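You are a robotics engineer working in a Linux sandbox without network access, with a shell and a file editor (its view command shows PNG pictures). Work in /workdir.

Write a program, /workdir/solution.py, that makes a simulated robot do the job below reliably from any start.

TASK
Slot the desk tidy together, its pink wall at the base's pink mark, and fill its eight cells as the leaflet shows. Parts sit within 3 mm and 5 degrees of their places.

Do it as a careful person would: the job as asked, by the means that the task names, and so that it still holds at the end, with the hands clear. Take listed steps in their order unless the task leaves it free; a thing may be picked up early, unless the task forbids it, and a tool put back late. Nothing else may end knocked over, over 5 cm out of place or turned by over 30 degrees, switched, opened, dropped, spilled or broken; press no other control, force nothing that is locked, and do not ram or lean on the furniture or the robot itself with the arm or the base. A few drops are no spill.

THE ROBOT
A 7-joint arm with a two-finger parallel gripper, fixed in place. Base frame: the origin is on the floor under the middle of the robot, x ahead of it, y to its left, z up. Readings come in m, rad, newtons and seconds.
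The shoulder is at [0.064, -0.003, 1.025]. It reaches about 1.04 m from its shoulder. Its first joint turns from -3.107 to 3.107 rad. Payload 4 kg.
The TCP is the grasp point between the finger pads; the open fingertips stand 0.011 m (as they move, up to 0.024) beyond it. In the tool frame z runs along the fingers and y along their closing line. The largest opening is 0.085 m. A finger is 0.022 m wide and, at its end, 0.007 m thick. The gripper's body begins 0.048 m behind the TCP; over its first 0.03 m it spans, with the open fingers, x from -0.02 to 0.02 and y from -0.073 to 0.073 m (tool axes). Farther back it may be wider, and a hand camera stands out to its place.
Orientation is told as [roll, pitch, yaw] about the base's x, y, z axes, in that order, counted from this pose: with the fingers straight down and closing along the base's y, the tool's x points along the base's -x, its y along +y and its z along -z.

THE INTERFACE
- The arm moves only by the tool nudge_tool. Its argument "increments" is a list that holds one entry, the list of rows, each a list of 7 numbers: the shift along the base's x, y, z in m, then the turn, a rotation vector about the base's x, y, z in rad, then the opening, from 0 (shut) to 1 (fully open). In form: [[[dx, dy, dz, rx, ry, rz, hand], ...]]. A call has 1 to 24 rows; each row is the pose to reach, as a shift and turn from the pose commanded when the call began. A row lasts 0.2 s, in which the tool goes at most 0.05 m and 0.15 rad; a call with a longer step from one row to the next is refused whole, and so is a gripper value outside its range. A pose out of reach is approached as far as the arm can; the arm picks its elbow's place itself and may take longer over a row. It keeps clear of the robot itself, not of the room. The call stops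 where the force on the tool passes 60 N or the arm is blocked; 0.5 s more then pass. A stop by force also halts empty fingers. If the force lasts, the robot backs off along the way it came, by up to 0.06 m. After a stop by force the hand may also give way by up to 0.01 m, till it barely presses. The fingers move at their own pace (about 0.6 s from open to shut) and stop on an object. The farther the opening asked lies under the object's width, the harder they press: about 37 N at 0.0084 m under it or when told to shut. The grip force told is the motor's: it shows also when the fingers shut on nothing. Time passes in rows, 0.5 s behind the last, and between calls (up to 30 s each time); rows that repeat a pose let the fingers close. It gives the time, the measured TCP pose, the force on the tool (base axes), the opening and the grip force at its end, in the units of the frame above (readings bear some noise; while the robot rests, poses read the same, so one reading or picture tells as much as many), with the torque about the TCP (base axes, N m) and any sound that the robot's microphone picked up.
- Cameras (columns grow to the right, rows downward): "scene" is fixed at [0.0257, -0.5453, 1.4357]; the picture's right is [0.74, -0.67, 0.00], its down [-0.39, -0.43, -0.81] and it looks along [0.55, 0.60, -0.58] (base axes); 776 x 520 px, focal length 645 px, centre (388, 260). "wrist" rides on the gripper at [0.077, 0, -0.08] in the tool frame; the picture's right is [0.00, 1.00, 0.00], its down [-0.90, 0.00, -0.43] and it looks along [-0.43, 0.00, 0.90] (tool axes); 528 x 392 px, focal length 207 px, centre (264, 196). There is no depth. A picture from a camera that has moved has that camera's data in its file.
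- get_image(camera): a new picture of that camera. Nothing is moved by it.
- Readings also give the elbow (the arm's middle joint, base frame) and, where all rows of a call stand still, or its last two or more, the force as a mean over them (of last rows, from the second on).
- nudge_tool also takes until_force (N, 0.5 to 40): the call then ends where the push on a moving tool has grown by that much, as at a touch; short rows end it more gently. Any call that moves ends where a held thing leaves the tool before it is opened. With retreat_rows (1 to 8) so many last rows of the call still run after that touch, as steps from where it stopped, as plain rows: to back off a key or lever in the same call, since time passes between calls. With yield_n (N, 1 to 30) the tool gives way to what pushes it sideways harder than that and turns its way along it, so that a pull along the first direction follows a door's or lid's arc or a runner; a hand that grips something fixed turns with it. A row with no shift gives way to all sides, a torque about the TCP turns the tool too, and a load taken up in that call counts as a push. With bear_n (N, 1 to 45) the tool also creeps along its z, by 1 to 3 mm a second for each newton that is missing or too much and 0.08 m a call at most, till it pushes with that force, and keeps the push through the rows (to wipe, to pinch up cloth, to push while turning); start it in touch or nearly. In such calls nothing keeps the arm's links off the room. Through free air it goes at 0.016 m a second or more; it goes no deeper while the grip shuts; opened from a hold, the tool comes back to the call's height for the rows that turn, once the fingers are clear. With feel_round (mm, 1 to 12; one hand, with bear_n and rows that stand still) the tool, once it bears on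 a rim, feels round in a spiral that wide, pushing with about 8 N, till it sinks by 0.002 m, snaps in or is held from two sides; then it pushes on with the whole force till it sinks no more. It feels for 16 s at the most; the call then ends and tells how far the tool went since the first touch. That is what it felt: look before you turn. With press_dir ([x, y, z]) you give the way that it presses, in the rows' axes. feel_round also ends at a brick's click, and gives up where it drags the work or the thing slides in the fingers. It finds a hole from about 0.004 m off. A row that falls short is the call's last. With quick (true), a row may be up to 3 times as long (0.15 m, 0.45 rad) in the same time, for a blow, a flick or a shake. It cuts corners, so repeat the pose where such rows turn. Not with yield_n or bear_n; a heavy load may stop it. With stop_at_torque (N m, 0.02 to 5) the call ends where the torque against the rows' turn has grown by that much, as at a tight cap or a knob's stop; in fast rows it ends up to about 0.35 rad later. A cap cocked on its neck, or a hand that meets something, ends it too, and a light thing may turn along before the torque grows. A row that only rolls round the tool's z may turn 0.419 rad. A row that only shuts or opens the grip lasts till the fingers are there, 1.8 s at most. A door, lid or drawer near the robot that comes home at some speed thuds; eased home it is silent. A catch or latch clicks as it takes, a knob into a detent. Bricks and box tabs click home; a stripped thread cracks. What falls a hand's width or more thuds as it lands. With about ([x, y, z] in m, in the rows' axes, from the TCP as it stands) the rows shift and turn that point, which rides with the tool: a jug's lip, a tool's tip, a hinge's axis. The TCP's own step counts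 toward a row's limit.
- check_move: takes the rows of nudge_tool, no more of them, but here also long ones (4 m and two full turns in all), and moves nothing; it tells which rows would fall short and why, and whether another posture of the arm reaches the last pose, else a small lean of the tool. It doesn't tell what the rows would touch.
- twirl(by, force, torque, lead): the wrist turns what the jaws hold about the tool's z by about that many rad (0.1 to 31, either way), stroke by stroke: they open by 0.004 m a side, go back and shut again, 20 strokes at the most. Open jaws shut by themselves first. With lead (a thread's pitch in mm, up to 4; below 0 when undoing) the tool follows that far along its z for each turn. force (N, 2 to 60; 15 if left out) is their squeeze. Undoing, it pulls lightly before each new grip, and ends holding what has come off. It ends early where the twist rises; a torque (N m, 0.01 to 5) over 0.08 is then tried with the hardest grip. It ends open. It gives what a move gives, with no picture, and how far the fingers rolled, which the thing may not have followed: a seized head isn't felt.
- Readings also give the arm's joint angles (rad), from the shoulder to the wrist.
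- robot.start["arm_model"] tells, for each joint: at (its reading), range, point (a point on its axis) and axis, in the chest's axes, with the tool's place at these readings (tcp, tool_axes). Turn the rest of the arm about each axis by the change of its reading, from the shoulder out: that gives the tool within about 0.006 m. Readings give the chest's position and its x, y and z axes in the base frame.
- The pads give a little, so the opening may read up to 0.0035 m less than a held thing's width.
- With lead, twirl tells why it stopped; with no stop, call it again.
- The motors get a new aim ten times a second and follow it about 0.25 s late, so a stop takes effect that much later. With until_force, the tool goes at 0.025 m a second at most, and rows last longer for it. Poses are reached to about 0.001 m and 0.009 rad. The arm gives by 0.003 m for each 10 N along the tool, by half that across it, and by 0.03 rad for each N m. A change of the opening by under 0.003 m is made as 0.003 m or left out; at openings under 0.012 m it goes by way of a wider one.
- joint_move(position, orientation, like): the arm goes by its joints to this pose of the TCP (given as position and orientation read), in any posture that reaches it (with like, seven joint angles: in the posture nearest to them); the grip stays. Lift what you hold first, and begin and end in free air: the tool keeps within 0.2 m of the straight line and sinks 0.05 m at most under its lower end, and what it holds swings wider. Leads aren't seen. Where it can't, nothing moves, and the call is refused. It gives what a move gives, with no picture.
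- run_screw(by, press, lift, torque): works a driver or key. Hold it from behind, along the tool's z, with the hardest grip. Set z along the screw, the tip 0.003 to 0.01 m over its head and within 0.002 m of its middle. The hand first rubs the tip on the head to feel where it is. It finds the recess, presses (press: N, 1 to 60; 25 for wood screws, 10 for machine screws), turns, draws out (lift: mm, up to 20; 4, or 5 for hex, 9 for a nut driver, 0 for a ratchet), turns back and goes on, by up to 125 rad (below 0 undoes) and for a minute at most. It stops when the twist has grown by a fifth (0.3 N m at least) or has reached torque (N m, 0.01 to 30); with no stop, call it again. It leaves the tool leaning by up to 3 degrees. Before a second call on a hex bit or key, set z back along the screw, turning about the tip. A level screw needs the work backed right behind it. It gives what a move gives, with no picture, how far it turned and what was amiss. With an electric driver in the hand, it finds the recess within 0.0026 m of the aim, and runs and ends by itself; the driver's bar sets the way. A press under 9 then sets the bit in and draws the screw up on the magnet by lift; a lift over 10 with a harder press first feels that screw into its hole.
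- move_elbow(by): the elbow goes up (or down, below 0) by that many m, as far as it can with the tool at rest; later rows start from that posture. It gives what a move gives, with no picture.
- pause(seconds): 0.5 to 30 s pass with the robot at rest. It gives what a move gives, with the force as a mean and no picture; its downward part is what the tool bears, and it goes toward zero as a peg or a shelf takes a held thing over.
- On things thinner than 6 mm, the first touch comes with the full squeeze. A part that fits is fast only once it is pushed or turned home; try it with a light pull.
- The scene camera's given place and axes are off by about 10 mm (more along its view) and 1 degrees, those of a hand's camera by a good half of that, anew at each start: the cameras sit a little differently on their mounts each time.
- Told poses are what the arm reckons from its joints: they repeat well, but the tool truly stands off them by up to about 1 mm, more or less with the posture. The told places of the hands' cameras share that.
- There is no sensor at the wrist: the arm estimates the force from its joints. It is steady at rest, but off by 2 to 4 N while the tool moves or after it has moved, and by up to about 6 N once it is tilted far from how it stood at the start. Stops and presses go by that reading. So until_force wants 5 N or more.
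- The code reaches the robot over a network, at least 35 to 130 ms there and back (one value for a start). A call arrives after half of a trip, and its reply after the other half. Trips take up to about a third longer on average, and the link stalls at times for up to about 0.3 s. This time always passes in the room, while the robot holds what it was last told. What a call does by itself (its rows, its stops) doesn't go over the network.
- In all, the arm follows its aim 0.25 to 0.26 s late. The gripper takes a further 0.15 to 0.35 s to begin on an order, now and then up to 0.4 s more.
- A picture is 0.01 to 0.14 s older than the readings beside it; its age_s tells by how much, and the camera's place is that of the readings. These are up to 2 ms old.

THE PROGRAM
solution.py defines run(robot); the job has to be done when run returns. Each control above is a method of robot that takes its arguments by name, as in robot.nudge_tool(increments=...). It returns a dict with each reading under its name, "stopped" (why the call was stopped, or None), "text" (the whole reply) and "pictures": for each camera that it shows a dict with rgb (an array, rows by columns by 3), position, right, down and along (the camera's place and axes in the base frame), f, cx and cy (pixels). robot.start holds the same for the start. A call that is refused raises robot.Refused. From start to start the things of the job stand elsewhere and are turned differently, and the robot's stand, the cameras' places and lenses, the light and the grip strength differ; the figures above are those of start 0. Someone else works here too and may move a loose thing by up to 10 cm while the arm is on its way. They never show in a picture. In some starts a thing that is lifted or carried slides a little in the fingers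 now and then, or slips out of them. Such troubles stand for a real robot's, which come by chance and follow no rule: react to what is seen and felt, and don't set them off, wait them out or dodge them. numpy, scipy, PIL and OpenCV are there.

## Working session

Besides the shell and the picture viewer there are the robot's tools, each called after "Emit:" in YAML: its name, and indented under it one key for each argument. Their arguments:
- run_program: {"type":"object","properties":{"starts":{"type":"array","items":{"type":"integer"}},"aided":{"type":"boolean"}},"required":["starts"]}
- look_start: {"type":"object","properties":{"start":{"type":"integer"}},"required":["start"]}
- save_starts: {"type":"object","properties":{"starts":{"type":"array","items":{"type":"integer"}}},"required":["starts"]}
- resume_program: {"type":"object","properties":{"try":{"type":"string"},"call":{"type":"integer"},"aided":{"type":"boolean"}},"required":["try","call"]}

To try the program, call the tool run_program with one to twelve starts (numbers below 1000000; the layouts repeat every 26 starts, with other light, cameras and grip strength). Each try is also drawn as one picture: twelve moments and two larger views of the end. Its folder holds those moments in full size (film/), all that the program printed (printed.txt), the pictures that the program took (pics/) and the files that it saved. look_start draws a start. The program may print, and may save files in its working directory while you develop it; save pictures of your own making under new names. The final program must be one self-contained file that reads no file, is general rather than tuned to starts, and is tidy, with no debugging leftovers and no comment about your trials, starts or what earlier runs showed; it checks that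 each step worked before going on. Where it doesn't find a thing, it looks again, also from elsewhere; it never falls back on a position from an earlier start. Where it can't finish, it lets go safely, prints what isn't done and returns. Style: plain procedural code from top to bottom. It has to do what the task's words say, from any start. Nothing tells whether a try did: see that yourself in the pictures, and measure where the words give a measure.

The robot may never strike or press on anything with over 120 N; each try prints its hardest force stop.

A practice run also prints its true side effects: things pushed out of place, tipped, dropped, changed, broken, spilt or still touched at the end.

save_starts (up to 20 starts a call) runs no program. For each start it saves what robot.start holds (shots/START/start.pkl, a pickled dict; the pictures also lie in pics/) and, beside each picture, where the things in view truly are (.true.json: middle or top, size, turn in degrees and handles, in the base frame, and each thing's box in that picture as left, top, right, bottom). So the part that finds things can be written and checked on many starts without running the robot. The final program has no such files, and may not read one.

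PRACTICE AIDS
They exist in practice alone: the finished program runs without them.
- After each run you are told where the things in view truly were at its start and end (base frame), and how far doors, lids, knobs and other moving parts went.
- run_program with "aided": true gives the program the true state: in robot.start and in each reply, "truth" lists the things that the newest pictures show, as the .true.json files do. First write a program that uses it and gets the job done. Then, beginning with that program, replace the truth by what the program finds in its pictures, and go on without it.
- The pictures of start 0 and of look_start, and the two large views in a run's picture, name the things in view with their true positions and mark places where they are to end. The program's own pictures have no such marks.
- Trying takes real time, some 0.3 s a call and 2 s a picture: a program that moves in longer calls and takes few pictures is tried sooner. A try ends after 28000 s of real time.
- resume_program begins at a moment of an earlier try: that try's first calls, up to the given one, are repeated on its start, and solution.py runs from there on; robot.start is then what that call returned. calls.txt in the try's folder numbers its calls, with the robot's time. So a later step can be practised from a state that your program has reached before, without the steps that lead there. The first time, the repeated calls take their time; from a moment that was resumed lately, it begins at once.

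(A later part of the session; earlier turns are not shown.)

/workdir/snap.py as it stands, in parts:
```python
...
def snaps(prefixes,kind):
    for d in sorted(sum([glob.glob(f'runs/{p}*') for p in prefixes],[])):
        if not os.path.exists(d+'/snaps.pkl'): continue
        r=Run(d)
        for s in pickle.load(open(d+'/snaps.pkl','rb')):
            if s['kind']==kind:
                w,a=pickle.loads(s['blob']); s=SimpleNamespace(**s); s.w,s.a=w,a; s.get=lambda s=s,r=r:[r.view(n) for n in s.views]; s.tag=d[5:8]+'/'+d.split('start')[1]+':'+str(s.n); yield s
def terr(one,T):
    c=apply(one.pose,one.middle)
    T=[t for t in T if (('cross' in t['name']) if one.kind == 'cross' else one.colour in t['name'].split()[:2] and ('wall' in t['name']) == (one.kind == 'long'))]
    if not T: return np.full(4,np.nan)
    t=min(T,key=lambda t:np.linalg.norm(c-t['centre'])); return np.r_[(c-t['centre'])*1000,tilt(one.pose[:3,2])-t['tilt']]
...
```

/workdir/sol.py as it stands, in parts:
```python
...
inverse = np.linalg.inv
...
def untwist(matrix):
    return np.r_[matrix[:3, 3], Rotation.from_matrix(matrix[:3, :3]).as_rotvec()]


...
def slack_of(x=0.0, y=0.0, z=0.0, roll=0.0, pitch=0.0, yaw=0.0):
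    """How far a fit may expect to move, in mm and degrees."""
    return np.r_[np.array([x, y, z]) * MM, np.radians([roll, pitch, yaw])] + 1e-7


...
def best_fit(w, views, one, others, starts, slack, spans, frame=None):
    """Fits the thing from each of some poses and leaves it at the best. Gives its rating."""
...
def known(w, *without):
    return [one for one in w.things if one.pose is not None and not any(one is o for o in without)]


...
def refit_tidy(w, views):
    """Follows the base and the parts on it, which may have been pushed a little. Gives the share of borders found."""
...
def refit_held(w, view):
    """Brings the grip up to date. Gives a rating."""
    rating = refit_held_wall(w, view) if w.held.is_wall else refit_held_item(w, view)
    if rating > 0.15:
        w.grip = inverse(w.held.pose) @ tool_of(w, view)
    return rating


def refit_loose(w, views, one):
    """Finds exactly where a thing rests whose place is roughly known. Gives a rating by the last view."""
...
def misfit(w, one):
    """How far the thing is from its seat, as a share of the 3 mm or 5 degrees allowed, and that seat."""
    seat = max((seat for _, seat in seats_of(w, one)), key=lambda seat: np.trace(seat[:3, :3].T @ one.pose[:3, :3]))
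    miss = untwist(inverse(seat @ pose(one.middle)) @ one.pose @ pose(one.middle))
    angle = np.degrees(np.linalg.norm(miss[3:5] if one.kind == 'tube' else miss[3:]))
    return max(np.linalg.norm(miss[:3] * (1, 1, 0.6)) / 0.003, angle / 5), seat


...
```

```bash
cd /workdir && cat src/e_find.py src/f_steps.py
```

```text
# ---------------------------------------------------------------- finding things

# Tool poses to look from: x and y from what is looked at, height, spin, lean and side.
CLOSE_LOOKS = [(-0.04, 0, 0.9, 0, 0, 0), (0, -0.02, 0.9, -80, 0, 0), (-0.03, 0.02, 0.9, -30, -15, 20),
               (-0.04, -0.03, 0.9, 20, 25, -20), (0, 0.02, 0.9, 80, 0, 0)]
ROUND_LOOKS = [(0, -0.04, 0.92, -80, 0, 0), (0.04, 0, 0.92, 0, 0, 0), (-0.14, 0, 0.92, 0, 20, 0),
               (0, 0.04, 0.92, 80, 0, 0)]
WIDE_LOOKS = [(-0.03, 0.22, 1.0, 20, 15, 0), (-0.16, 0.32, 1.02, 10, 0, 0), (-0.15, 0.02, 1.04, 0, 0, 0),
              (-0.16, -0.3, 1.02, -10, 0, 0), (-0.03, -0.38, 1.0, -10, 10, 0), (-0.03, -0.2, 1.0, -10, 10, 0)]
TABLE, MAT, BASE_TOP = 0.74, 0.746, 0.761


def make_parts():
    """All parts in the leaflet's order, each with its seat in the base's frame."""
    parts = []
    for colour, height, x in (('pink', 40, -48), ('yellow', 52, 0), ('teal', 64, 48)):
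        parts.append(make_long_wall(colour, height))
        parts[-1].seat = shift(x * MM, 0, 0) @ turn('z', 90)
    for number, y in enumerate((0, 96, -96, 48, -48)):
        parts.append(make_cross_wall(number + 1))
        parts[-1].seat = shift(0, y * MM, 0)
    items = {one.colour: one for one in make_items()}
    for colour, x, y in (('green', 24, 72), ('orange', 24, 24), ('purple', 24, -24), ('blue', 24, -72),
                         ('black', -24, 24), ('red', -24, 72), ('yellow', -24, -24), ('teal', -24, -72)):
        parts.append(items[colour])
        parts[-1].seat = shift(x * MM, y * MM, 0)
    return parts


def make_scenery(w, middle, depth, length):
    """The mat, a slope that keeps the hand off what stands behind the mat, and the walls' racks."""
    mat = thing('mat', 'mat', 'wood', [block('wood', (-depth / 2, depth / 2), (-length / 2, length / 2), (-6, 0))])
    slope = thing('slope', 'slope', 'wood', [piece('wood', [(depth / 2 + x, y, z) for y in (-900, 900)
                                                            for x, z in ((0, 0), (400, 0), (400, 500))])])
    mat.pose = slope.pose = middle
    scenery = [mat, slope]
    for one in known(w):
        if one.is_wall:
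            scenery.append(thing('rack', 'rack', 'wood', [block('wood', (-45, 45), (-11.5, 11.5), (0, 22))]))
            scenery[-1].pose = shift(*one.pose[:2, 3], w.mat) @ turn('z', heading(one.pose[:, 0]))
    return scenery


def lookouts(w, spot, looks):
    """The tool poses for these looks at a spot, as far as the arm gets to them."""
    tools = [raised(w, tool_pose((spot[0] + x, spot[1] + y, height), *angles)) for x, y, height, *angles in looks]
    return [tool for tool in tools if strain(tool) < np.inf]


def look_from(w, tools):
    views = []
    for tool in tools:
        travel(w, tool)
        views.append(look(w))
    return views


def spot_base(w):
    """Looks for the base from high up, from one place after another."""
    for x, y in ((0, 0), (0.06, -0.15), (0.06, 0.15), (-0.1, -0.3), (-0.1, 0.3)):
        views = look_from(w, [shift(x, y, 0) @ HOME])
        w.offset = w.offsets[-1]
        if find_base(w, views, w.base, BASE_TOP) > 0.4:
            w.base.pose = shift(*w.base.pose[:2, 3], BASE_TOP) @ turn('z', heading(w.base.pose[:, 0]))
            return views
    raise Setback('the base was not found')


def get_bearings(w):
    """Finds the base, learns from it how the camera sits and sees colours, and finds all the parts."""
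    swing_home(w)
    w.mount, w.balance = MOUNT, np.ones(3)
    views = spot_base(w)
    balance_colours(w, views, w.base)
    for place in CLOSE_LOOKS:
        views += look_from(w, lookouts(w, w.base.pose[:, 3], [place]))
        calibrate(w, views, w.base, (12, 8, 4, 3, 2))
    balance_colours(w, views, w.base)
    wide = look_from(w, lookouts(w, w.base.pose[:, 3], WIDE_LOOKS))
    w.offset = np.mean(w.offsets, axis=0)
    if calibrate(w, views + wide, w.base, (6, 4, 3, 2, 2)) < 0.4:
        raise Setback('the camera could not be calibrated on the base')
    w.table, w.mat = TABLE + w.base.pose[2, 3] - BASE_TOP, MAT + w.base.pose[2, 3] - BASE_TOP
    w.scenery = make_scenery(w, *find_mat(w, views[:1] + wide))
    locate(w, views[:1] + wide, 0.2, any_pose=False)
    w.scenery = make_scenery(w, *find_mat(w, views[:1] + wide))
    w.base.placed = True


def overlaps(one, others):
    """Whether the thing's core reaches into another thing."""
    core = apply(one.pose, one.middle + np.linspace(0, 0.7, 5)[:, None, None] * (one.corners - one.middle))
    for other in others:
        heights = apply(inverse(other.pose), core.reshape(-1, 3)) @ other.planes[:, :3].T + other.planes[:, 3]
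        if (np.maximum.reduceat(heights, other.firsts, axis=1) < 0).mean(0).sum() > (0.3 if one.is_wall else 0.1):
            return True
    return False


def best_free(w, one, results):
    """The best rated of the poses in which no other thing is in its place: (rating, pose)."""
    best = (0.0, None)
    for rating, one.pose in results:
        if rating > best[0] and not overlaps(one, known(w, one)):
            best = (rating, one.pose)
    one.pose = None
    return best


def locate(w, views, least, any_pose):
    """Searches the views for all things whose place isn't known, and takes what is rated well enough."""
    for _, group in itertools.groupby([o for o in w.things if o.pose is None], lambda o: (o.kind, o.colour)):
        group = list(group)
        results = search(w, views, group[0], known(w), 2 + 2 * len(group))
        for one in group:
            rating, place = best_free(w, one, results)
            if any_pose and rating < 0.4:
                hunted = best_free(w, one, hunt(w, views, one, known(w)))
                rating, place = hunted if hunted[0] > 1.3 * rating else (rating, place)
            one.pose = place if rating > least else None
        places = sorted((o.pose for o in group if o.pose is not None),
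                        key=lambda p: np.linalg.norm(p[:3, 3] - w.base.pose[:3, 3]))
        for one, place in itertools.zip_longest(group, places):
            one.pose = place


def notice_moved(w, views):
    """Forgets the places of the loose things that the views don't show there any more, and gives these things."""
    seen = [(one, *coverage(w, views, one, known(w, one))) for one in known(w) if not one.placed and one.doubts < 3]
    moved = [one for one, share, pixels in seen if pixels > 300 and share < 0.25]
    for one in moved:
        one.doubts += 1
        forget(one)
    return moved


def survey(w, one):
    """Looks for a lost thing: round about where it was, then all over the table, never twice from the same places."""
    move(w, upright_path(w, w.aim)[1:])
    set_opening(w, FULL_OPENING)
    aside, views = np.random.default_rng(len(w.offsets)).uniform(-0.025, 0.025, 4), []
    for centre, looks, least in ((one.last_seen, ROUND_LOOKS, 0.35), (w.base.pose, WIDE_LOOKS, 0.2)):
        if centre is not None and one.pose is None:
            views += look_from(w, lookouts(w, centre[:, 3] + aside, looks))
            refit_tidy(w, views)
            notice_moved(w, views)
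            locate(w, views, least, any_pose=True)
    one.last_seen = None


def refit_tidy(w, views):
    """Follows the base and the parts on it, which may have been pushed a little. Gives the share of borders found."""
    placed, before = [one for one in w.things if one.placed], w.base.pose
    frame = [one for one in placed if one.is_wall or one is w.base]
    share = fit(w, views, frame, known(w, *frame), slack_of(3, 3, 0.1, yaw=1.5), (8, 5, 3, 2), before)
    for one in placed:
        if one.kind in ('box', 'tube'):
            one.pose = w.base.pose @ inverse(before) @ one.pose
    return share


def refit_held_item(w, view):
    """Finds how the item sits in the fingers. It is taken to have slid only if that fits the picture better."""
    one, tool, others, spans = w.held, tool_of(w, view), known(w, w.held), (10, 6, 4, 3, 2)
    starts = [tool @ shift(x * MM, 0, z * MM) @ turn('y', pivot) @ inverse(w.grip)
              for x, z, pivot in ((0, 0, 0), (6, 0, 0), (-6, 0, 0), (0, 8, 0), (0, 4, 7), (0, 4, -7))]
    rating = best_fit(w, [view], one, others, starts[:1], slack_of(0.5, 0.3, 0.5, 0.3, 0.3, 0.5), spans, tool)
    unslid = one.pose
    slid = best_fit(w, [view], one, others, starts, slack_of(3, 0.3, 3, 0.3, 4, 0.6), spans, tool)
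    rating, one.pose = (slid, one.pose) if slid > 1.15 * rating else (rating, unslid)
    return rating


def refit_held_wall(w, view):
    """Finds how the wall sits in the fingers. It is seen edge on, with a step in brightness at each crease."""
    one, eye, pinch, hand = w.held, camera_of(w, view)[:3, 3], w.grip[:3, 3], make_hand(0.012)
    hand.pose, rays = tool_of(w, view), apply(one.pose, one.creases) - eye
    creases = one.creases[cast([one, hand], eye, unit(rays))[0] > np.linalg.norm(rays, axis=1) - 0.001]
    steps = np.linalg.norm(cv2.Sobel(cv2.blur(np.log(shade(w, view, 'rgb') + 40), (5, 1)), -1, 0, 1, ksize=1), axis=2)
    steps = (steps / (cv2.dilate(steps, np.ones((5, 1))) + 0.05)) ** 2
    along, down, pivot = np.mgrid[-3.5:3.6:0.25, -2:10:1 / 3, -7:7.1:0.25].reshape(3, -1)
    turns = Rotation.from_rotvec(np.outer(np.radians(pivot), (0, 1, 0))).as_matrix()
    slides = np.column_stack([along, 0 * along, -down]) * MM
    spots = (creases - pinch) @ turns.transpose(0, 2, 1) + pinch + slides[:, None]
    evidence = sample(steps, project(w, view, apply(one.pose, spots)))
    doubt = np.minimum((along / 0.8) ** 2 + (down / 0.6) ** 2 + (pivot / 0.25) ** 2,
                       13 + (along / 1.2) ** 2 + ((down - 4.5) / 2) ** 2 + (pivot / 3) ** 2)
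    best = (12 * evidence.sum(1) - doubt).argmax()
    one.pose = one.pose @ pose(slides[best]) @ about(pinch, turn('y', pivot[best]))
    return evidence[best].sum() / max(len(creases), 1)


def refit_held(w, view):
    """Brings the grip up to date. Gives a rating."""
    rating = refit_held_wall(w, view) if w.held.is_wall else refit_held_item(w, view)
    if rating > 0.15:
        w.grip = inverse(w.held.pose) @ tool_of(w, view)
    return rating


def refit_loose(w, views, one):
    """Finds exactly where a thing rests whose place is roughly known. Gives a rating by the last view."""
    tried = []
    for one.pose in [one.pose, one.pose @ turn('z', 180)][:2 if one.kind == 'cross' else 1]:
        tried.append((settle(w, views, one, known(w, one), (10, 6, 4, 3, 2)), one.pose))
    best = max(tried, key=lambda t: t[0])[1]
    return best_fit(w, views[-1:], one, known(w, one), [best], slack_of(0.3, 0.3, 0.3, 0.1, 0.1, 0.3), (2,))


# ---------------------------------------------------------------- handling

MOST_MOVES = 20


def confirm(w, views, one):
    """Checks in a new view that the thing and its neighbours are still in their places."""
    views.append(look(w))
    expected = one.pose
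    if refit_loose(w, views, one) < 0.2 or not is_near(expected, one.pose, 0.012, 0.3):
        forget(one)
    moved = notice_moved(w, views[-1:]) if one.pose is not None else [one]
    if moved:
        raise Setback(f'the {moved[0].name} is not where it was')


def close_on(w, grip):
    """Shuts the fingers. A wall that they tip up may need a little lift to lie flat between them."""
    if set_opening(w, 0, grip.width - 0.0005):
        return True
    low = w.aim
    if w.reply['grip_width'] > grip.width:
        drive(w, [shift(0, 0, 0.02) @ low], touch=9)
        if set_opening(w, 0, grip.width - 0.0005):
            return True
        drive(w, [low], touch=7)
    set_opening(w, grip.opening)
    return False


def pick(w, one, way):
    """Looks at the thing from close by, and takes it."""
    one.pose, grip, views = way.start, way.grip, []
    closing = (one.pose @ grip.reach)[:3, 1]
    slant = ((0, 0, 1) - closing[2] * closing) / (1 - closing[2] ** 2)
    rise = apply(one.pose, one.corners)[:, 2].max() + 0.012 - lowest(one.pose @ grip.reach, load_of(w))

    def above(height):
        return drawn_in(pose(slant * height) @ one.pose @ grip.reach)

    move(w, upright_path(w, w.aim)[1:])
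    w.opening = grip.opening
    hover(w, shift(0, 0, 0.04) @ above(rise))
    confirm(w, views, one)
    move(w, [above(rise)])
    confirm(w, views, one)
    if not (drive(w, [above(rise - 0.004), above(0)], touch=9) and close_on(w, grip)):
        drive(w, [above(rise)])
        forget(one)
        raise Setback(f'the fingers did not get hold of the {one.name}')
    w.held, w.way, w.grip = one, way, grip.tool


def release(w, opening):
    one, w.held = w.held, None
    one.pose = measured(w) @ inverse(w.grip)
    set_opening(w, opening)


def height_over(w, place):
    """How far the held thing is above a pose."""
    return (measured(w) @ inverse(w.grip))[2, 3] - place[2, 3]


def line_up(w, *goals):
    """Brings the held part over the tidy and to some poses in the base's frame, with a look before each."""
    hover(w, w.base.pose @ goals[0] @ w.grip)
    for goal in goals:
        view = look(w)
        if refit_held(w, view) < 0.15:
            raise Setback(f'the {w.held.name} has shifted in the fingers')
        refit_tidy(w, [view])
        move(w, [drawn_in(w.base.pose @ goal @ w.grip)], touch=9)


def slot_long_wall(w, seat, wiggle):
    """Leans the wall so that one edge of its tabs finds the slots, draws it home and rights it."""
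    slots = pose(seat[:3, 3])

    def leaning(x, y, z, lean):
        return slots @ shift(x * MM, y * MM, z * MM) @ turn('y', -lean) @ shift(3 * MM, 0, 9 * MM) @ inverse(slots) @ seat

    def follow(*stations):
        drive(w, [w.base.pose @ leaning(*s) @ w.grip for s in stations], touch=18, step=0.003)
        return height_over(w, w.base.pose @ seat)

    line_up(w, leaning(0, 0, 35, 16), leaning(0, 0, 8, 16), leaning(0, 0, 4, 16))
    follow((0, 0, -2.3, 16), (-2, 1.2 * wiggle, -2.8, 16), (-4, -1.2 * wiggle, -3.2, 16), (-5.5, 0, -3.6, 16))
    return follow((-4.5, 0, -4.5, 11), (-4, 0, -6, 6)) < 0.007 and follow((-3.5, 0, -8, 2), (-3, 0, -10.5, 0)) < 0.005


def slot_cross_wall(w, seat, wiggle):
    """Lowers the wall in a zigzag until its notches have found the long walls, and then all the way."""
    def at(x, z):
        return w.base.pose @ shift(x * MM, 0, z * MM) @ seat @ w.grip

    line_up(w, *(shift(0, 0, z * MM) @ seat for z in (55, 40, 36)))
    if not drive(w, [at(0, 31)], touch=10, step=0.004):
        return False
    sway = 2.5 * wiggle
    drive(w, [at(sway, 30), at(-sway, 29), at(sway / 2, 28), at(0, 27), at(0, 26)], step=0.0015)
    if height_over(w, w.base.pose @ seat) > 0.0285:
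        return False
    drive(w, [at(0, -2)], touch=10, step=0.004)
    return height_over(w, w.base.pose @ seat) < 0.008


def fill_cell(w, seat, wiggle):
    """Lowers the item into its cell until it stands."""
    line_up(w, *(shift(0, 0, z * MM) @ seat for z in (70, 66)))
    drive(w, [w.base.pose @ shift(0, 0, -0.003) @ seat @ w.grip], touch=7, step=0.005)
    return height_over(w, w.base.pose @ seat) < 0.008


def put_in(w, one, seat):
    """Brings the held part into its seat, lets go of it there and looks how it sits."""
    insert = {'long': slot_long_wall, 'cross': slot_cross_wall}.get(one.kind, fill_cell)
    if not any(insert(w, seat, wiggle) for wiggle in (1, 1.8, -1.4)):
        raise Setback(f'the {one.name} does not go in')
    release(w, slight_opening(one))
    one.seatings += 1
    move(w, upright_path(w, w.aim)[1:])
    set_opening(w, FULL_OPENING)
    crosswise = min(lookouts(w, one.pose[:, 3], ROUND_LOOKS), key=lambda tool: abs(tool[:3, 0] @ w.aim[:3, 0]))
    views = [look(w)] + look_from(w, [crosswise])
    refit_tidy(w, views)
    inspect(w, views, one, 0.75 if one.seatings < 3 else 1)


def set_down(w, goal, doubt=0.012):
    """Lowers the held thing until it touches, which it should within this distance of the goal, and lets go."""
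    one = w.held
    travel(w, drawn_in(shift(0, 0, doubt + 0.02) @ goal @ w.grip))
    if w.way.grip.width == one.width:
        refit_held(w, look(w))
    drive(w, [drawn_in(shift(0, 0, doubt) @ goal @ w.grip), shift(0, 0, -0.008) @ goal @ w.grip], touch=7, step=0.004)
    if height_over(w, goal) > doubt:
        raise Setback(f'something is in the way of the {one.name}')
    release(w, w.way.grip.opening)
    one.pose = goal


def put_aside(w):
    """Sets the held thing down on a free spot of the mat, however it hangs in the fingers."""
    one, rest = w.held, pose(rotation=w.way.goal[:3, :3])
    one.pose = measured(w) @ inverse(w.grip)
    goal = best_station(w, one, mat_places(w, one, rest), w.grip, w.way.grip.opening, known(w, one) + w.scenery, 0.012)[1]
    if goal is None:
        raise Setback(f'there is no room for the {one.name} on the mat')
    travel(w, raised(w, shift(0, 0, 0.2) @ goal @ w.grip))
    set_down(w, goal, 0.06)


# ---------------------------------------------------------------- the job

def misfit(w, one):
    """How far the thing is from its seat, as a share of the 3 mm or 5 degrees allowed, and that seat."""
    seat = max((seat for _, seat in seats_of(w, one)), key=lambda seat: np.trace(seat[:3, :3].T @ one.pose[:3, :3]))
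    miss = untwist(inverse(seat @ pose(one.middle)) @ one.pose @ pose(one.middle))
    angle = np.degrees(np.linalg.norm(miss[3:5] if one.kind == 'tube' else miss[3:]))
    return max(np.linalg.norm(miss[:3] * (1, 1, 0.6)) / 0.003, angle / 5), seat


def inspect(w, views, one, allowed):
    """Measures a part that should be in its seat, and counts it as placed if it is."""
    rating = best_fit(w, views, one, known(w, one), [one.pose], slack_of(3, 3, 3, 3, 3, 3), (8, 5, 3, 2))
    if rating < 0.15:
        forget(one)
        raise Setback(f'the {one.name} is not seen in its place')
    share, seat = misfit(w, one)
    one.placed = share < allowed
    if one.placed and one.is_wall:
        one.pose = seat
        for slot in w.base.pieces:
            if slot.colour == 'hole' and abs(slot.corners[:, 0].mean() - one.seat[0, 3]) < 0.01:
                slot.colour = 'wood'


def inspect_all(w, parts):
    """Looks at the tidy from all sides and measures these parts."""
    move(w, upright_path(w, w.aim)[1:])
    set_opening(w, FULL_OPENING)
    views = look_from(w, lookouts(w, w.base.pose[:, 3], ROUND_LOOKS))
    refit_tidy(w, views)
    for one in parts:
        inspect(w, views, one, 1)


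def advance(w, one):
    """Makes one move that brings the part nearer to its seat."""
    one.moves += 1
    if one.moves % 5 == 0 and one.pose is not None:
        forget(one)
    lost = [other for other in w.things if other.pose is None and (other is one or other.last_seen is not None)]
    if lost:
        survey(w, lost[0])
        if one.pose is not None and misfit(w, one)[0] < 0.75:
            inspect_all(w, [one])
        return
    way, others = plan_step(w, one), in_the_way(w, one)
    while not way:
        one = next(others, None)
        if not one:
            raise Setback('there is no room for the hand')
        one.moves += 1
        way = plan_stand(w, one) or plan_lay(w, one)
    seat = inverse(w.base.pose) @ way.goal
    pick(w, one, way)
    if way.seating:
        put_in(w, one, seat)
    else:
        set_down(w, way.goal)


def recover(w):
    """Gets the hand up and away, and empty."""
    if drive(w, upright_path(w, w.aim, 0.08)[1:]) or lowest(measured(w), load_of(w)) > ceiling(w) + 0.05:
        swing_home(w)
    if w.held:
        put_aside(w)


def attempt(w, step, *arguments):
    """Takes a step; after a setback it says what went wrong, and recovers."""
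    for _ in range(4):
        try:
            step(w, *arguments)
            return
        except (Setback, w.robot.Refused) as setback:
            print(f'Setback: {setback}.')
            step, arguments = recover, ()


def work(w):
    """Puts the parts in, in their order, until a last look shows them all in place or one of them can't be done."""
    while not w.held:
        if not next_part(w):
            attempt(w, inspect_all, w.things[1:])
        one = next_part(w)
        if not one or one is w.base or one.moves >= MOST_MOVES:
            return
        attempt(w, advance, one)


def run(robot):
    base = make_base()
    w = SimpleNamespace(robot=robot, reply=robot.start, opening=FULL_OPENING, held=None, way=None, grip=None,
                        offset=np.zeros(3), offsets=[], table=TABLE, mat=MAT, scenery=[], base=base,
                        things=[base] + make_parts())
    w.aim = measured(w)
    for _ in range(3):
        if not base.placed:
            attempt(w, get_bearings)
    work(w)
    attempt(w, recover)
    undone = [one.name for one in w.things[1:] if not one.placed]
    print('Not in place: ' + ', '.join(undone) + '.' if undone else 'The desk tidy is put together and filled.')
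```

```bash
cd /workdir && cat dev.py snap.py st.py; ls runs | tail -8; (python snap.py 022_start0; python snap.py 022_start2) 2>&1 | tail
```

```text
import pickle,glob,time,sys,os
import numpy as np,cv2
np.set_printoptions(suppress=True,precision=2,linewidth=190)
SRC=''.join(open(f).read() for f in sorted(glob.glob('/workdir/src/*.py')))
open('/workdir/sol.py','w').write(SRC)
from sol import *
def truths(t): return t['things'] if isinstance(t,dict) else t
def load(d):
    L=pickle.load(open(d+'/log.pkl','rb'))
    V=[make_view(p,r['grip_width']) for c,p,r,t in L if c=='wrist']
    off=np.mean([v.told[:3,3]-l[2]['position'] for v,l in zip(V,[l for l in L if l[0]=='wrist'])],0)
    w=SimpleNamespace(offset=off,mount=MOUNT.copy(),balance=np.ones(3))
    T={}
    for l in L:
        for t in truths(l[3]): T[t['name']+(str(round(t['centre'][1],2)) if 'cross' in t['name'] else '')]=t
    return w,V,T
def draw(w,view,group,others=[],sc=2,span=2):
    im=np.clip(shade(w,view,'rgb'),0,255).astype(np.uint8); im=cv2.resize(im,None,fx=sc,fy=sc,interpolation=cv2.INTER_CUBIC)
    fr=cv2.resize(shade(w,view,'free'),None,fx=sc,fy=sc); im[(fr>0.2)&(fr<0.8)]=(255,255,0)
    for g in group:
        P,px,n,c=outline(w,view,[g],[o for o in group+others if o is not g])
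        if not len(P): continue
        o,s=find_edges(w,view,px,n,c,span)
        for q,oo,ss in zip(px,o,s):
            cv2.circle(im,tuple(np.round((q+.5)*sc-.5).astype(int).tolist()),1 if sc>2 else 0,(0,255,255) if ss>0.35 and abs(oo)<1 else (255,0,0),-1)
    return im
def save(ims,cols=2,name='v/m.png'):
    h=max(i.shape[0] for i in ims); wd=max(i.shape[1] for i in ims); W=np.zeros((h*((len(ims)+cols-1)//cols),wd*cols,3),np.uint8)
    for k,i in enumerate(ims): W[k//cols*h:k//cols*h+i.shape[0],k%cols*wd:k%cols*wd+i.shape[1]]=i
    cv2.imwrite('/workdir/'+name,W[...,::-1])
kit=make_items
def true_scene(T,P):
    S=[]; b=make_base(); b.pose=P; S.append(b)
    for c,h in (('pink',40),('yellow',52),('teal',64)):
        t=T[f'long {c} wall']; o=make_long_wall(c,h); o.pose=shift(*t['centre'][:2],0.755)@turn('z',90); S.append(o)
    for k,(n,t) in enumerate([(n,t) for n,t in T.items() if 'cross' in n]):
        o=make_cross_wall(k); o.pose=shift(*t['centre'][:2],0.746); S.append(o)
    for o in kit():
        t=[t for n,t in T.items() if n.split()[0]==o.colour and 'wall' not in n][0]; o.true=t
        if t['foot_top_z'][1]-t['foot_top_z'][0]<0.05:
            o.lying=True; o.pose=shift(*t['centre'])@turn('z',(t['yaw']+180 if o.kind=='box' else 180+(t['yaw']%180-90)))@turn('y',90)@shift(0,0,-o.top/2)
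        else: o.lying=False; o.pose=shift(*t['centre'])@turn('z',t['yaw'])@shift(0,0,-o.top/2)
        S.append(o)
    return S

def crop(w,v,o,oth,sc=5,half=45):
    c=project(w,v,apply(o.pose,o.middle)).astype(int); im=draw(w,v,[o],oth,sc=sc); im=np.pad(im,((half*sc,)*2,(half*sc,)*2,(0,0)))
    c=np.clip(c,0,[527,391]); return im[c[1]*sc:(c[1]+2*half)*sc,c[0]*sc:(c[0]+2*half)*sc]

def rec_of(d):
    d=glob.glob(f'/workdir/runs/{d:03d}_*')[0] if isinstance(d,int) else d
    R=pickle.load(open(d+'/rec.pkl','rb')); return d,[r for r in R if not isinstance(r[2],str)]
class Run:
    """Views and states of a recorded try."""
    def __init__(s,d,first=0):
        s.d,s.R=rec_of(d); s.first=first
    def pic(s,n,cam='wrist'):
        p=dict(s.R[n-s.first][2]['pictures'][cam]); F=sorted(glob.glob(f'{s.d}/pics/*_{cam}.png'),key=lambda f:int(os.path.basename(f).split('_')[0])); K=[k for k in s.looks() if cam in s.R[k-s.first][2]['pictures']]
        p['rgb']=cv2.imread(F[len(F)-len(K)+K.index(n)])[...,::-1].copy(); return p
    def view(s,n): return make_view(s.pic(n),s.R[n-s.first-1][2].get('grip_width',0.085))
    def looks(s): return [n+s.first for n,r in enumerate(s.R) if r[0]=='get_image']
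    def states(s): return sorted(int(os.path.basename(f)[1:-4]) for f in glob.glob(s.d+'/w*.pkl'))
    def w(s,n): return pickle.load(open(f'{s.d}/w{n}.pkl','rb'))
class Halt(Exception): pass
class Replay:
    Refused=KeyError
    def __init__(s,run,n=0): s.run=run; s.n=n; s.start=run.R[n-run.first][2]
    def __getattr__(s,name):
        def call(**kw):
            s.n+=1
            if s.n-s.run.first>=len(s.run.R): raise Halt('end of record')
            nm,_,r=s.run.R[s.n-s.run.first]
            if nm!=name: raise Halt(f'diverged at {s.n}: {name} for {nm}')
            r=dict(r)
            if name=='get_image': r['pictures']={kw['camera']:s.run.pic(s.n,kw['camera'])}
            return r
        return call
def byname(w,n): return [o for o in w.things if o.name.startswith(n)][0]
def wire(w,v,things,sc=3,im=None,col=(0,255,0)):
    im=cv2.resize(np.clip(v.rgb*w.balance*1.2,0,255).astype(np.uint8),None,fx=sc,fy=sc,interpolation=cv2.INTER_CUBIC) if im is None else im
    for o in things:
        for p in o.pieces:
            for q in project(w,v,apply(o.pose,p.corners)): cv2.circle(im,tuple(np.round((q+.5)*sc-.5).astype(int).tolist()),2,col,-1)
    return im
def cut(im,c,sc,hw,hh=None):
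    hh=hh or hw; im=np.pad(im,((hh*sc,)*2,(hw*sc,)*2,(0,0))); c=np.clip(np.array(c).astype(int),0,[527,391]); return im[c[1]*sc:(c[1]+2*hh)*sc,c[0]*sc:(c[0]+2*hw)*sc]
import sol
def replay(r,n,hook=None,fn=None):
    """Re-runs a recorded try from a saved state; hook(name,call,w,args,result) after each refit."""
    w=r.w(n); w.robot=Replay(r,n); old={}
    def wrap(name):
        f=old[name]=getattr(sol,name)
        def g(w,*a,**k):
            res=f(w,*a,**k)
            if hook: hook(name,w.robot.n,w,a,res)
            return res
        setattr(sol,name,g)
    for name in ('refit_held','refit_tidy','refit_loose','misfit'): wrap(name)
    try: (fn or sol.work)(w)
    except Halt as e: pass
    finally:
        for k,f in old.items(): setattr(sol,k,f)
    return w
"""snap.py RUNPREFIX: replays aided runs with the code that ran them and stores the inputs of each vision step."""
from dev import *
import io,contextlib
def snap(d):
    r=Run(d); out=[]; S=r.states(); old={}
    ol=old['look']=sol.look
    def lk(w): v=ol(w); v.n=w.robot.n; return v
    sol.look=lk
    def wrap(name):
        f=old[name]=getattr(sol,name)
        def g(w,*a,**k):
            rb,w.robot=w.robot,None; rp,w.reply=w.reply,None
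            V=a[0] if isinstance(a[0],list) else [a[0]]
            if hasattr(V[-1],'n'): out.append(dict(d=d,kind=name,n=rb.n,views=[v.n for v in V],blob=pickle.dumps((w,a[1:])),T=truths(r.R[rb.n][2].get('truth',[]))))
            w.robot,w.reply=rb,rp
            return f(w,*a,**k)
        setattr(sol,name,g)
    for n in ('refit_held','refit_loose','refit_tidy','inspect','locate'): wrap(n)
    w=r.w(S[0]); w.robot=Replay(r,S[0])
    try:
        with contextlib.redirect_stdout(io.StringIO()): sol.work(w)
    except Halt as e: print(e)
    for k,f in old.items(): setattr(sol,k,f)
    print(d,len(out),w.robot.n,len(r.R)); pickle.dump(out,open(d+'/snaps.pkl','wb'))
RUNS={}
def snaps(prefixes,kind):
    for d in sorted(sum([glob.glob(f'runs/{p}*') for p in prefixes],[])):
        if not os.path.exists(d+'/snaps.pkl'): continue
        r=Run(d)
        for s in pickle.load(open(d+'/snaps.pkl','rb')):
            if s['kind']==kind:
                w,a=pickle.loads(s['blob']); s=SimpleNamespace(**s); s.w,s.a=w,a; s.get=lambda s=s,r=r:[r.view(n) for n in s.views]; s.tag=d[5:8]+'/'+d.split('start')[1]+':'+str(s.n); yield s
def terr(one,T):
    c=apply(one.pose,one.middle)
    T=[t for t in T if (('cross' in t['name']) if one.kind == 'cross' else one.colour in t['name'].split()[:2] and ('wall' in t['name']) == (one.kind == 'long'))]
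    if not T: return np.full(4,np.nan)
    t=min(T,key=lambda t:np.linalg.norm(c-t['centre'])); return np.r_[(c-t['centre'])*1000,tilt(one.pose[:3,2])-t['tilt']]
if __name__=='__main__':
    for d in sorted(sum([glob.glob(f'runs/{p}*') for p in sys.argv[1:]],[])): snap(d)
import re,sys,glob,numpy as np
def nums(s): return np.array([float(x) for x in s.split()])
for d in sorted(sum([glob.glob(f'runs/{a}*') for a in sys.argv[1:]],[])):
    print('##',d); cur=''; fin=False; worst=(0,'')
    for l in open(d+'/log.txt'):
        l=re.sub(' +',' ',l.rstrip()); show=False
        if 'ADVANCE' in l: cur=' '.join(l.split()[3:6]).replace(' t','')
        m=re.search(r'held ([\d.]+) \[(.*?)\]',l)
        if m:
            v=nums(m[2]); show=np.abs(v[:3]).max()>2.5 or np.abs(v[3:]).max()>2 or float(m[1])<0.25
            e=re.search(r'err\[(.*?)\]',l)
            if e and np.abs(nums(e[1])*[1,1,.7]).max()>2.3: show=True
        m=re.search(r'loose .*? ([\d.]+) \[(.*?)\]',l)
        if m: v=nums(m[2]); show=np.abs(v[:3]).max()>6 or float(m[1])<0.3
        m=re.search(r'tidy ([\d.]+) \[(.*?)\]',l)
        if m: show=(0<float(m[1])<0.35 or np.abs(nums(m[2])).max()>3.5)
        m=re.search(r'inspect .* ([\d.]+)$',l)
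        if m: show=float(m[1])<0.25
        m=re.search(r'misfit .*? ([\d.]+) \[',l)
        if m: show=0.6<float(m[1])<5
        m=re.search(r'LOWCOVER .* ([\d.]+) \d+',l)
        if m: show=float(m[1])<0.35
        m=re.search(r'insert (-?[\d.]+)',l)
        if m: show=abs(float(m[1]))>2.5
        if re.search('SETBACK|NOT IN|ASIDE|REFUSED|Traceback|Error|grip False|TEXT',l) or (('located' in l or 'hunt' in l or 'search' in l) and cur) or ('located' in l and 'None' in l): show=True
        if 'STOP' in l and 'as much as was asked' not in l and 'left' not in l: show=True
        if show: print(cur,'|',l[:140])
    print('   end',l[:100])
019_start3
020_start3
021_start0
021_start2
022_start0
022_start2
022_start4
022_start7
runs/022_start0 205 626 629
runs/022_start2 76 213 238
```

```bash
cd /workdir && cat > r1.py <<'E'
"""regression on snapshots: python r1.py kind"""
from snap import *
kind=sys.argv[1]; pre=sys.argv[2:] or ['022']
rows={}
t0=time.time()
for s in snaps(pre,kind):
    w=s.w; V=s.get()
    if kind=='refit_held':
        one=w.held
        if one.is_wall: continue
        g=w.grip; r=refit_held(w,V[0]); e=terr(one,s.T); d=untwist(g@inverse(w.grip))
        if np.abs(e[:2]).max()>1.6 or abs(e[2])>2.2 or abs(e[3])>1.6 or r<0.3: print(s.tag,one.name,round(r,2),e,np.r_[d[:3]*1000,np.degrees(d[3:])])
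    elif kind=='refit_loose':
        one=s.a[0]; p=one.pose; r=refit_loose(w,V,one); e=terr(one,s.T)
        if np.abs(e[:2]).max()>2 or abs(e[2])>2.5 or abs(e[3])>2 or r<0.35: print(s.tag,one.name,round(r,2),e)
    elif kind=='inspect':
        one=s.a[0]; r=best_fit(w, V, one, known(w, one), [one.pose], slack_of(3, 3, 3, 3, 3, 3), (8, 5, 3, 2)); e=terr(one,s.T)
        if np.abs(e[:2]).max()>1.6 or abs(e[2])>2.2 or abs(e[3])>1.6 or r<0.35: print(s.tag,one.name,round(r,2),e,round(misfit(w,one)[0],2))
    elif kind=='refit_tidy':
        p=w.base.pose; r=refit_tidy(w,V); e=np.r_[untwist(inverse(p)@w.base.pose)[:3]*1000,np.degrees(untwist(inverse(p)@w.base.pose)[5])]; one=w.base
        if np.abs(e).max()>1.5 or r<0.5: print(s.tag,round(r,2),e)
    rows.setdefault(one.name if one.kind!='cross' else 'cross',[]).append(np.r_[r,e])
for k,v in rows.items():
    v=np.array(v); print(f'{k:14s}',len(v),'rating',np.percentile(v[:,0],[0,50]),'mean',np.nanmedian(v[:,1:],0),'rms',np.sqrt(np.nanmean(np.clip(v[:,1:],-5,5)**2,0)))
print(time.time()-t0)
E
for k in refit_held refit_loose inspect; do echo == $k; python r1.py $k; done > o1.txt 2>&1; cat o1.txt
```

```text
== refit_held
022/0:34 orange box 0.63 [-1.74 -0.64 -3.27  0.76] [-0.2   0.11 -4.08  0.02 -0.7   0.05]
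022/0:361 black box 0.65 [-2.43  0.49 -2.57  0.94] [-0.97  0.22 -1.6   0.08 -1.05  0.09]
022/0:363 black box 0.71 [-2.34  0.22 -2.91 -0.75] [ 0.13  0.11  0.12  0.04 -0.06  0.02]
022/0:380 red pot 0.38 [-1.89  1.15 -1.35  1.74] [-2.44 -0.11 -0.23 -0.05  2.64  0.  ]
022/0:382 red pot 0.33 [-1.65  0.8  -1.68 -1.82] [ 0.02 -0.04  0.02 -0.02  0.01  0.  ]
022/0:414 yellow pot 0.36 [-2.83 -2.47 -3.38  4.2 ] [-6.93  0.05 -1.88  0.02  5.24 -0.01]
022/0:431 teal stick 0.62 [-1.17 -0.35 -0.27  2.5 ] [-0.53  0.14  2.41  0.04  2.51  0.04]
022/0:442 teal stick 0.62 [-0.34 -0.04 -0.08  2.  ] [-0.74  0.1  -1.56  0.03  1.74 -0.  ]
022/0:582 teal stick 0.59 [-1.49 -0.15 -2.3  -0.91] [-0.04  0.03  0.11  0.01  0.04 -0.  ]
022/4:295 black box 0.62 [-1.76 -0.53 -3.2   1.12] [ 7.36  0.07 -1.1   0.03 -1.14  0.06]
022/4:297 black box 0.68 [-1.71  0.51 -2.91 -0.76] [ 0.09 -0.01 -0.07 -0.   -0.03  0.01]
022/4:371 yellow pot 0.43 [-0.79 -0.41 -3.05  0.1 ] [-0.34 -0.04  0.24 -0.02  0.03  0.  ]
022/4:373 yellow pot 0.44 [-0.57 -0.11  0.63  3.56] [-1.82 -0.03  2.93 -0.02  3.45  0.01]
orange box     6 rating [0.61 0.64] mean [-0.28 -0.73 -0.95  0.15] rms [0.78 0.94 1.65 0.58]
green bottle   4 rating [0.52 0.53] mean [ 0.02 -0.04 -1.08  0.35] rms [0.24 0.28 1.22 0.54]
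purple tube    4 rating [0.61 0.64] mean [-0.37 -0.18 -1.31  0.3 ] rms [0.55 0.51 1.31 0.38]
blue box       6 rating [0.62 0.7 ] mean [-0.08 -0.59 -1.22  0.22] rms [0.45 0.79 1.28 0.25]
black box      4 rating [0.62 0.66] mean [-2.05  0.36 -2.91  0.09] rms [2.09 0.45 2.91 0.9 ]
red pot        5 rating [0.33 0.36] mean [-0.01 -0.43 -1.68  0.23] rms [1.19 1.02 1.55 1.14]
yellow pot     7 rating [0.32 0.44] mean [-0.57 -0.3  -0.27  0.19] rms [1.2  0.97 1.81 2.17]
teal stick     16 rating [0.42 0.58] mean [-0.9  -0.25 -1.58  0.2 ] rms [0.89 0.58 1.5  0.97]
14.564596176147461
== refit_loose
022/0:170 cross wall 3 0.45 [-15.72   9.21   0.38   0.  ]
022/0:374 red pot 0.41 [-0.93  1.05 -2.69  0.01]
022/0:425 teal stick 0.48 [-1.45  0.22 -2.55  0.01]
022/0:427 teal stick 0.57 [-1.54 -0.29 -2.75  0.03]
022/4:289 black box 0.4 [-6.46 -0.   -0.4   0.  ]
022/4:291 black box 0.28 [-7.68  0.22 -1.44  0.01]
022/4:308 red pot 0.42 [-0.6   0.24 -2.97  0.01]
022/7:238 cross wall 5 0.28 [-161.78  -91.59  -14.02    0.  ]
022/7:298 cross wall 5 0.31 [-161.51  -39.76  -14.55    0.07]
022/7:300 cross wall 5 0.28 [-161.96  -62.74  -14.63    0.19]
022/7:347 cross wall 5 0.27 [-161.48  -88.41  -14.15    0.  ]
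022/7:374 cross wall 5 0.5 [24.64 -0.81  0.49  0.02]
022/7:423 cross wall 5 0.31 [-161.68  -92.54  -14.39    0.01]
orange box     8 rating [0.53 0.69] mean [-0.76 -0.49 -1.44  0.01] rms [0.75 0.87 1.54 0.01]
pink wall      8 rating [0.66 0.85] mean [-0.37  0.03  0.86  0.04] rms [0.62 0.63 0.95 0.08]
yellow wall    8 rating [0.61 0.72] mean [-0.47 -0.05  0.55  0.04] rms [0.63 0.89 0.69 0.05]
teal wall      8 rating [0.63 0.72] mean [-0.6   0.32  0.5   0.04] rms [0.7  0.83 0.53 0.05]
cross          52 rating [0.27 0.82] mean [-0.34  0.19  0.97  0.03] rms [1.89 1.87 1.96 0.06]
green bottle   4 rating [0.41 0.44] mean [-0.24  0.36 -0.9   0.02] rms [0.24 0.45 0.88 0.02]
purple tube    4 rating [0.4  0.47] mean [-0.78 -0.09 -1.82  0.02] rms [0.99 0.22 1.82 0.02]
blue box       9 rating [0.7  0.74] mean [-0.71  0.22 -1.24  0.01] rms [0.82 0.37 1.53 0.01]
black box      4 rating [0.28 0.42] mean [-3.67  0.4  -1.61  0.  ] rms [3.59 0.5  1.52 0.01]
red pot        6 rating [0.41 0.49] mean [-0.65  0.18 -2.21  0.01] rms [0.77 0.64 2.12 0.58]
yellow pot     10 rating [0.39 0.48] mean [ 0.56  0.18 -0.71  0.99] rms [0.78 0.4  1.01 0.78]
teal stick     32 rating [0.41 0.53] mean [-0.53  0.06 -1.36  0.02] rms [0.97 0.33 1.59 0.35]
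28.420328855514526
== inspect
022/0:422 yellow pot 0.65 [-1.72 -0.79 -2.08  2.12] 1.21
022/4:434 yellow wall 0.29 [-0.76 -0.49  1.88  0.51] 0.31
022/4:434 cross wall 4 0.25 [-0.09  0.01  0.83  0.36] 0.12
022/4:434 cross wall 5 0.33 [ 0.11 -0.61  0.71  0.24] 0.11
pink wall      5 rating [0.53 0.82] mean [-0.14  0.07  1.13  0.37] rms [0.59 0.57 1.03 0.48]
yellow wall    5 rating [0.29 0.83] mean [-0.71 -0.17  0.87  0.37] rms [0.66 0.56 1.09 0.39]
teal wall      5 rating [0.53 0.87] mean [-0.29  0.21  0.4   0.2 ] rms [0.36 0.44 1.   0.31]
cross          23 rating [0.25 0.42] mean [-0.14 -0.26  0.71  0.24] rms [0.43 0.66 0.84 0.28]
green bottle   3 rating [0.53 0.55] mean [ 0.14 -0.16 -0.51  0.71] rms [0.39 0.47 0.47 0.84]
orange box     3 rating [0.64 0.7 ] mean [-0.25 -0.36 -0.51  0.5 ] rms [0.4  0.33 0.54 0.51]
purple tube    3 rating [0.5  0.56] mean [-0.06 -0.68 -0.87  0.39] rms [0.6  0.62 0.87 0.43]
blue box       3 rating [0.69 0.69] mean [ 0.06 -0.47 -0.51  0.37] rms [0.55 0.55 0.58 0.51]
black box      3 rating [0.47 0.49] mean [-0.17 -0.03 -1.03  0.75] rms [0.27 0.19 1.1  0.62]
red pot        3 rating [0.4  0.52] mean [-0.35 -0.02 -0.97  0.72] rms [0.59 0.23 0.98 0.83]
yellow pot     3 rating [0.43 0.52] mean [ 0.14 -0.51 -1.08  0.75] rms [1.06 0.61 1.37 1.32]
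teal stick     2 rating [0.44 0.47] mean [ 0.2  -0.01 -1.14  0.75] rms [0.26 0.17 1.15 0.75]
7.229764699935913
```

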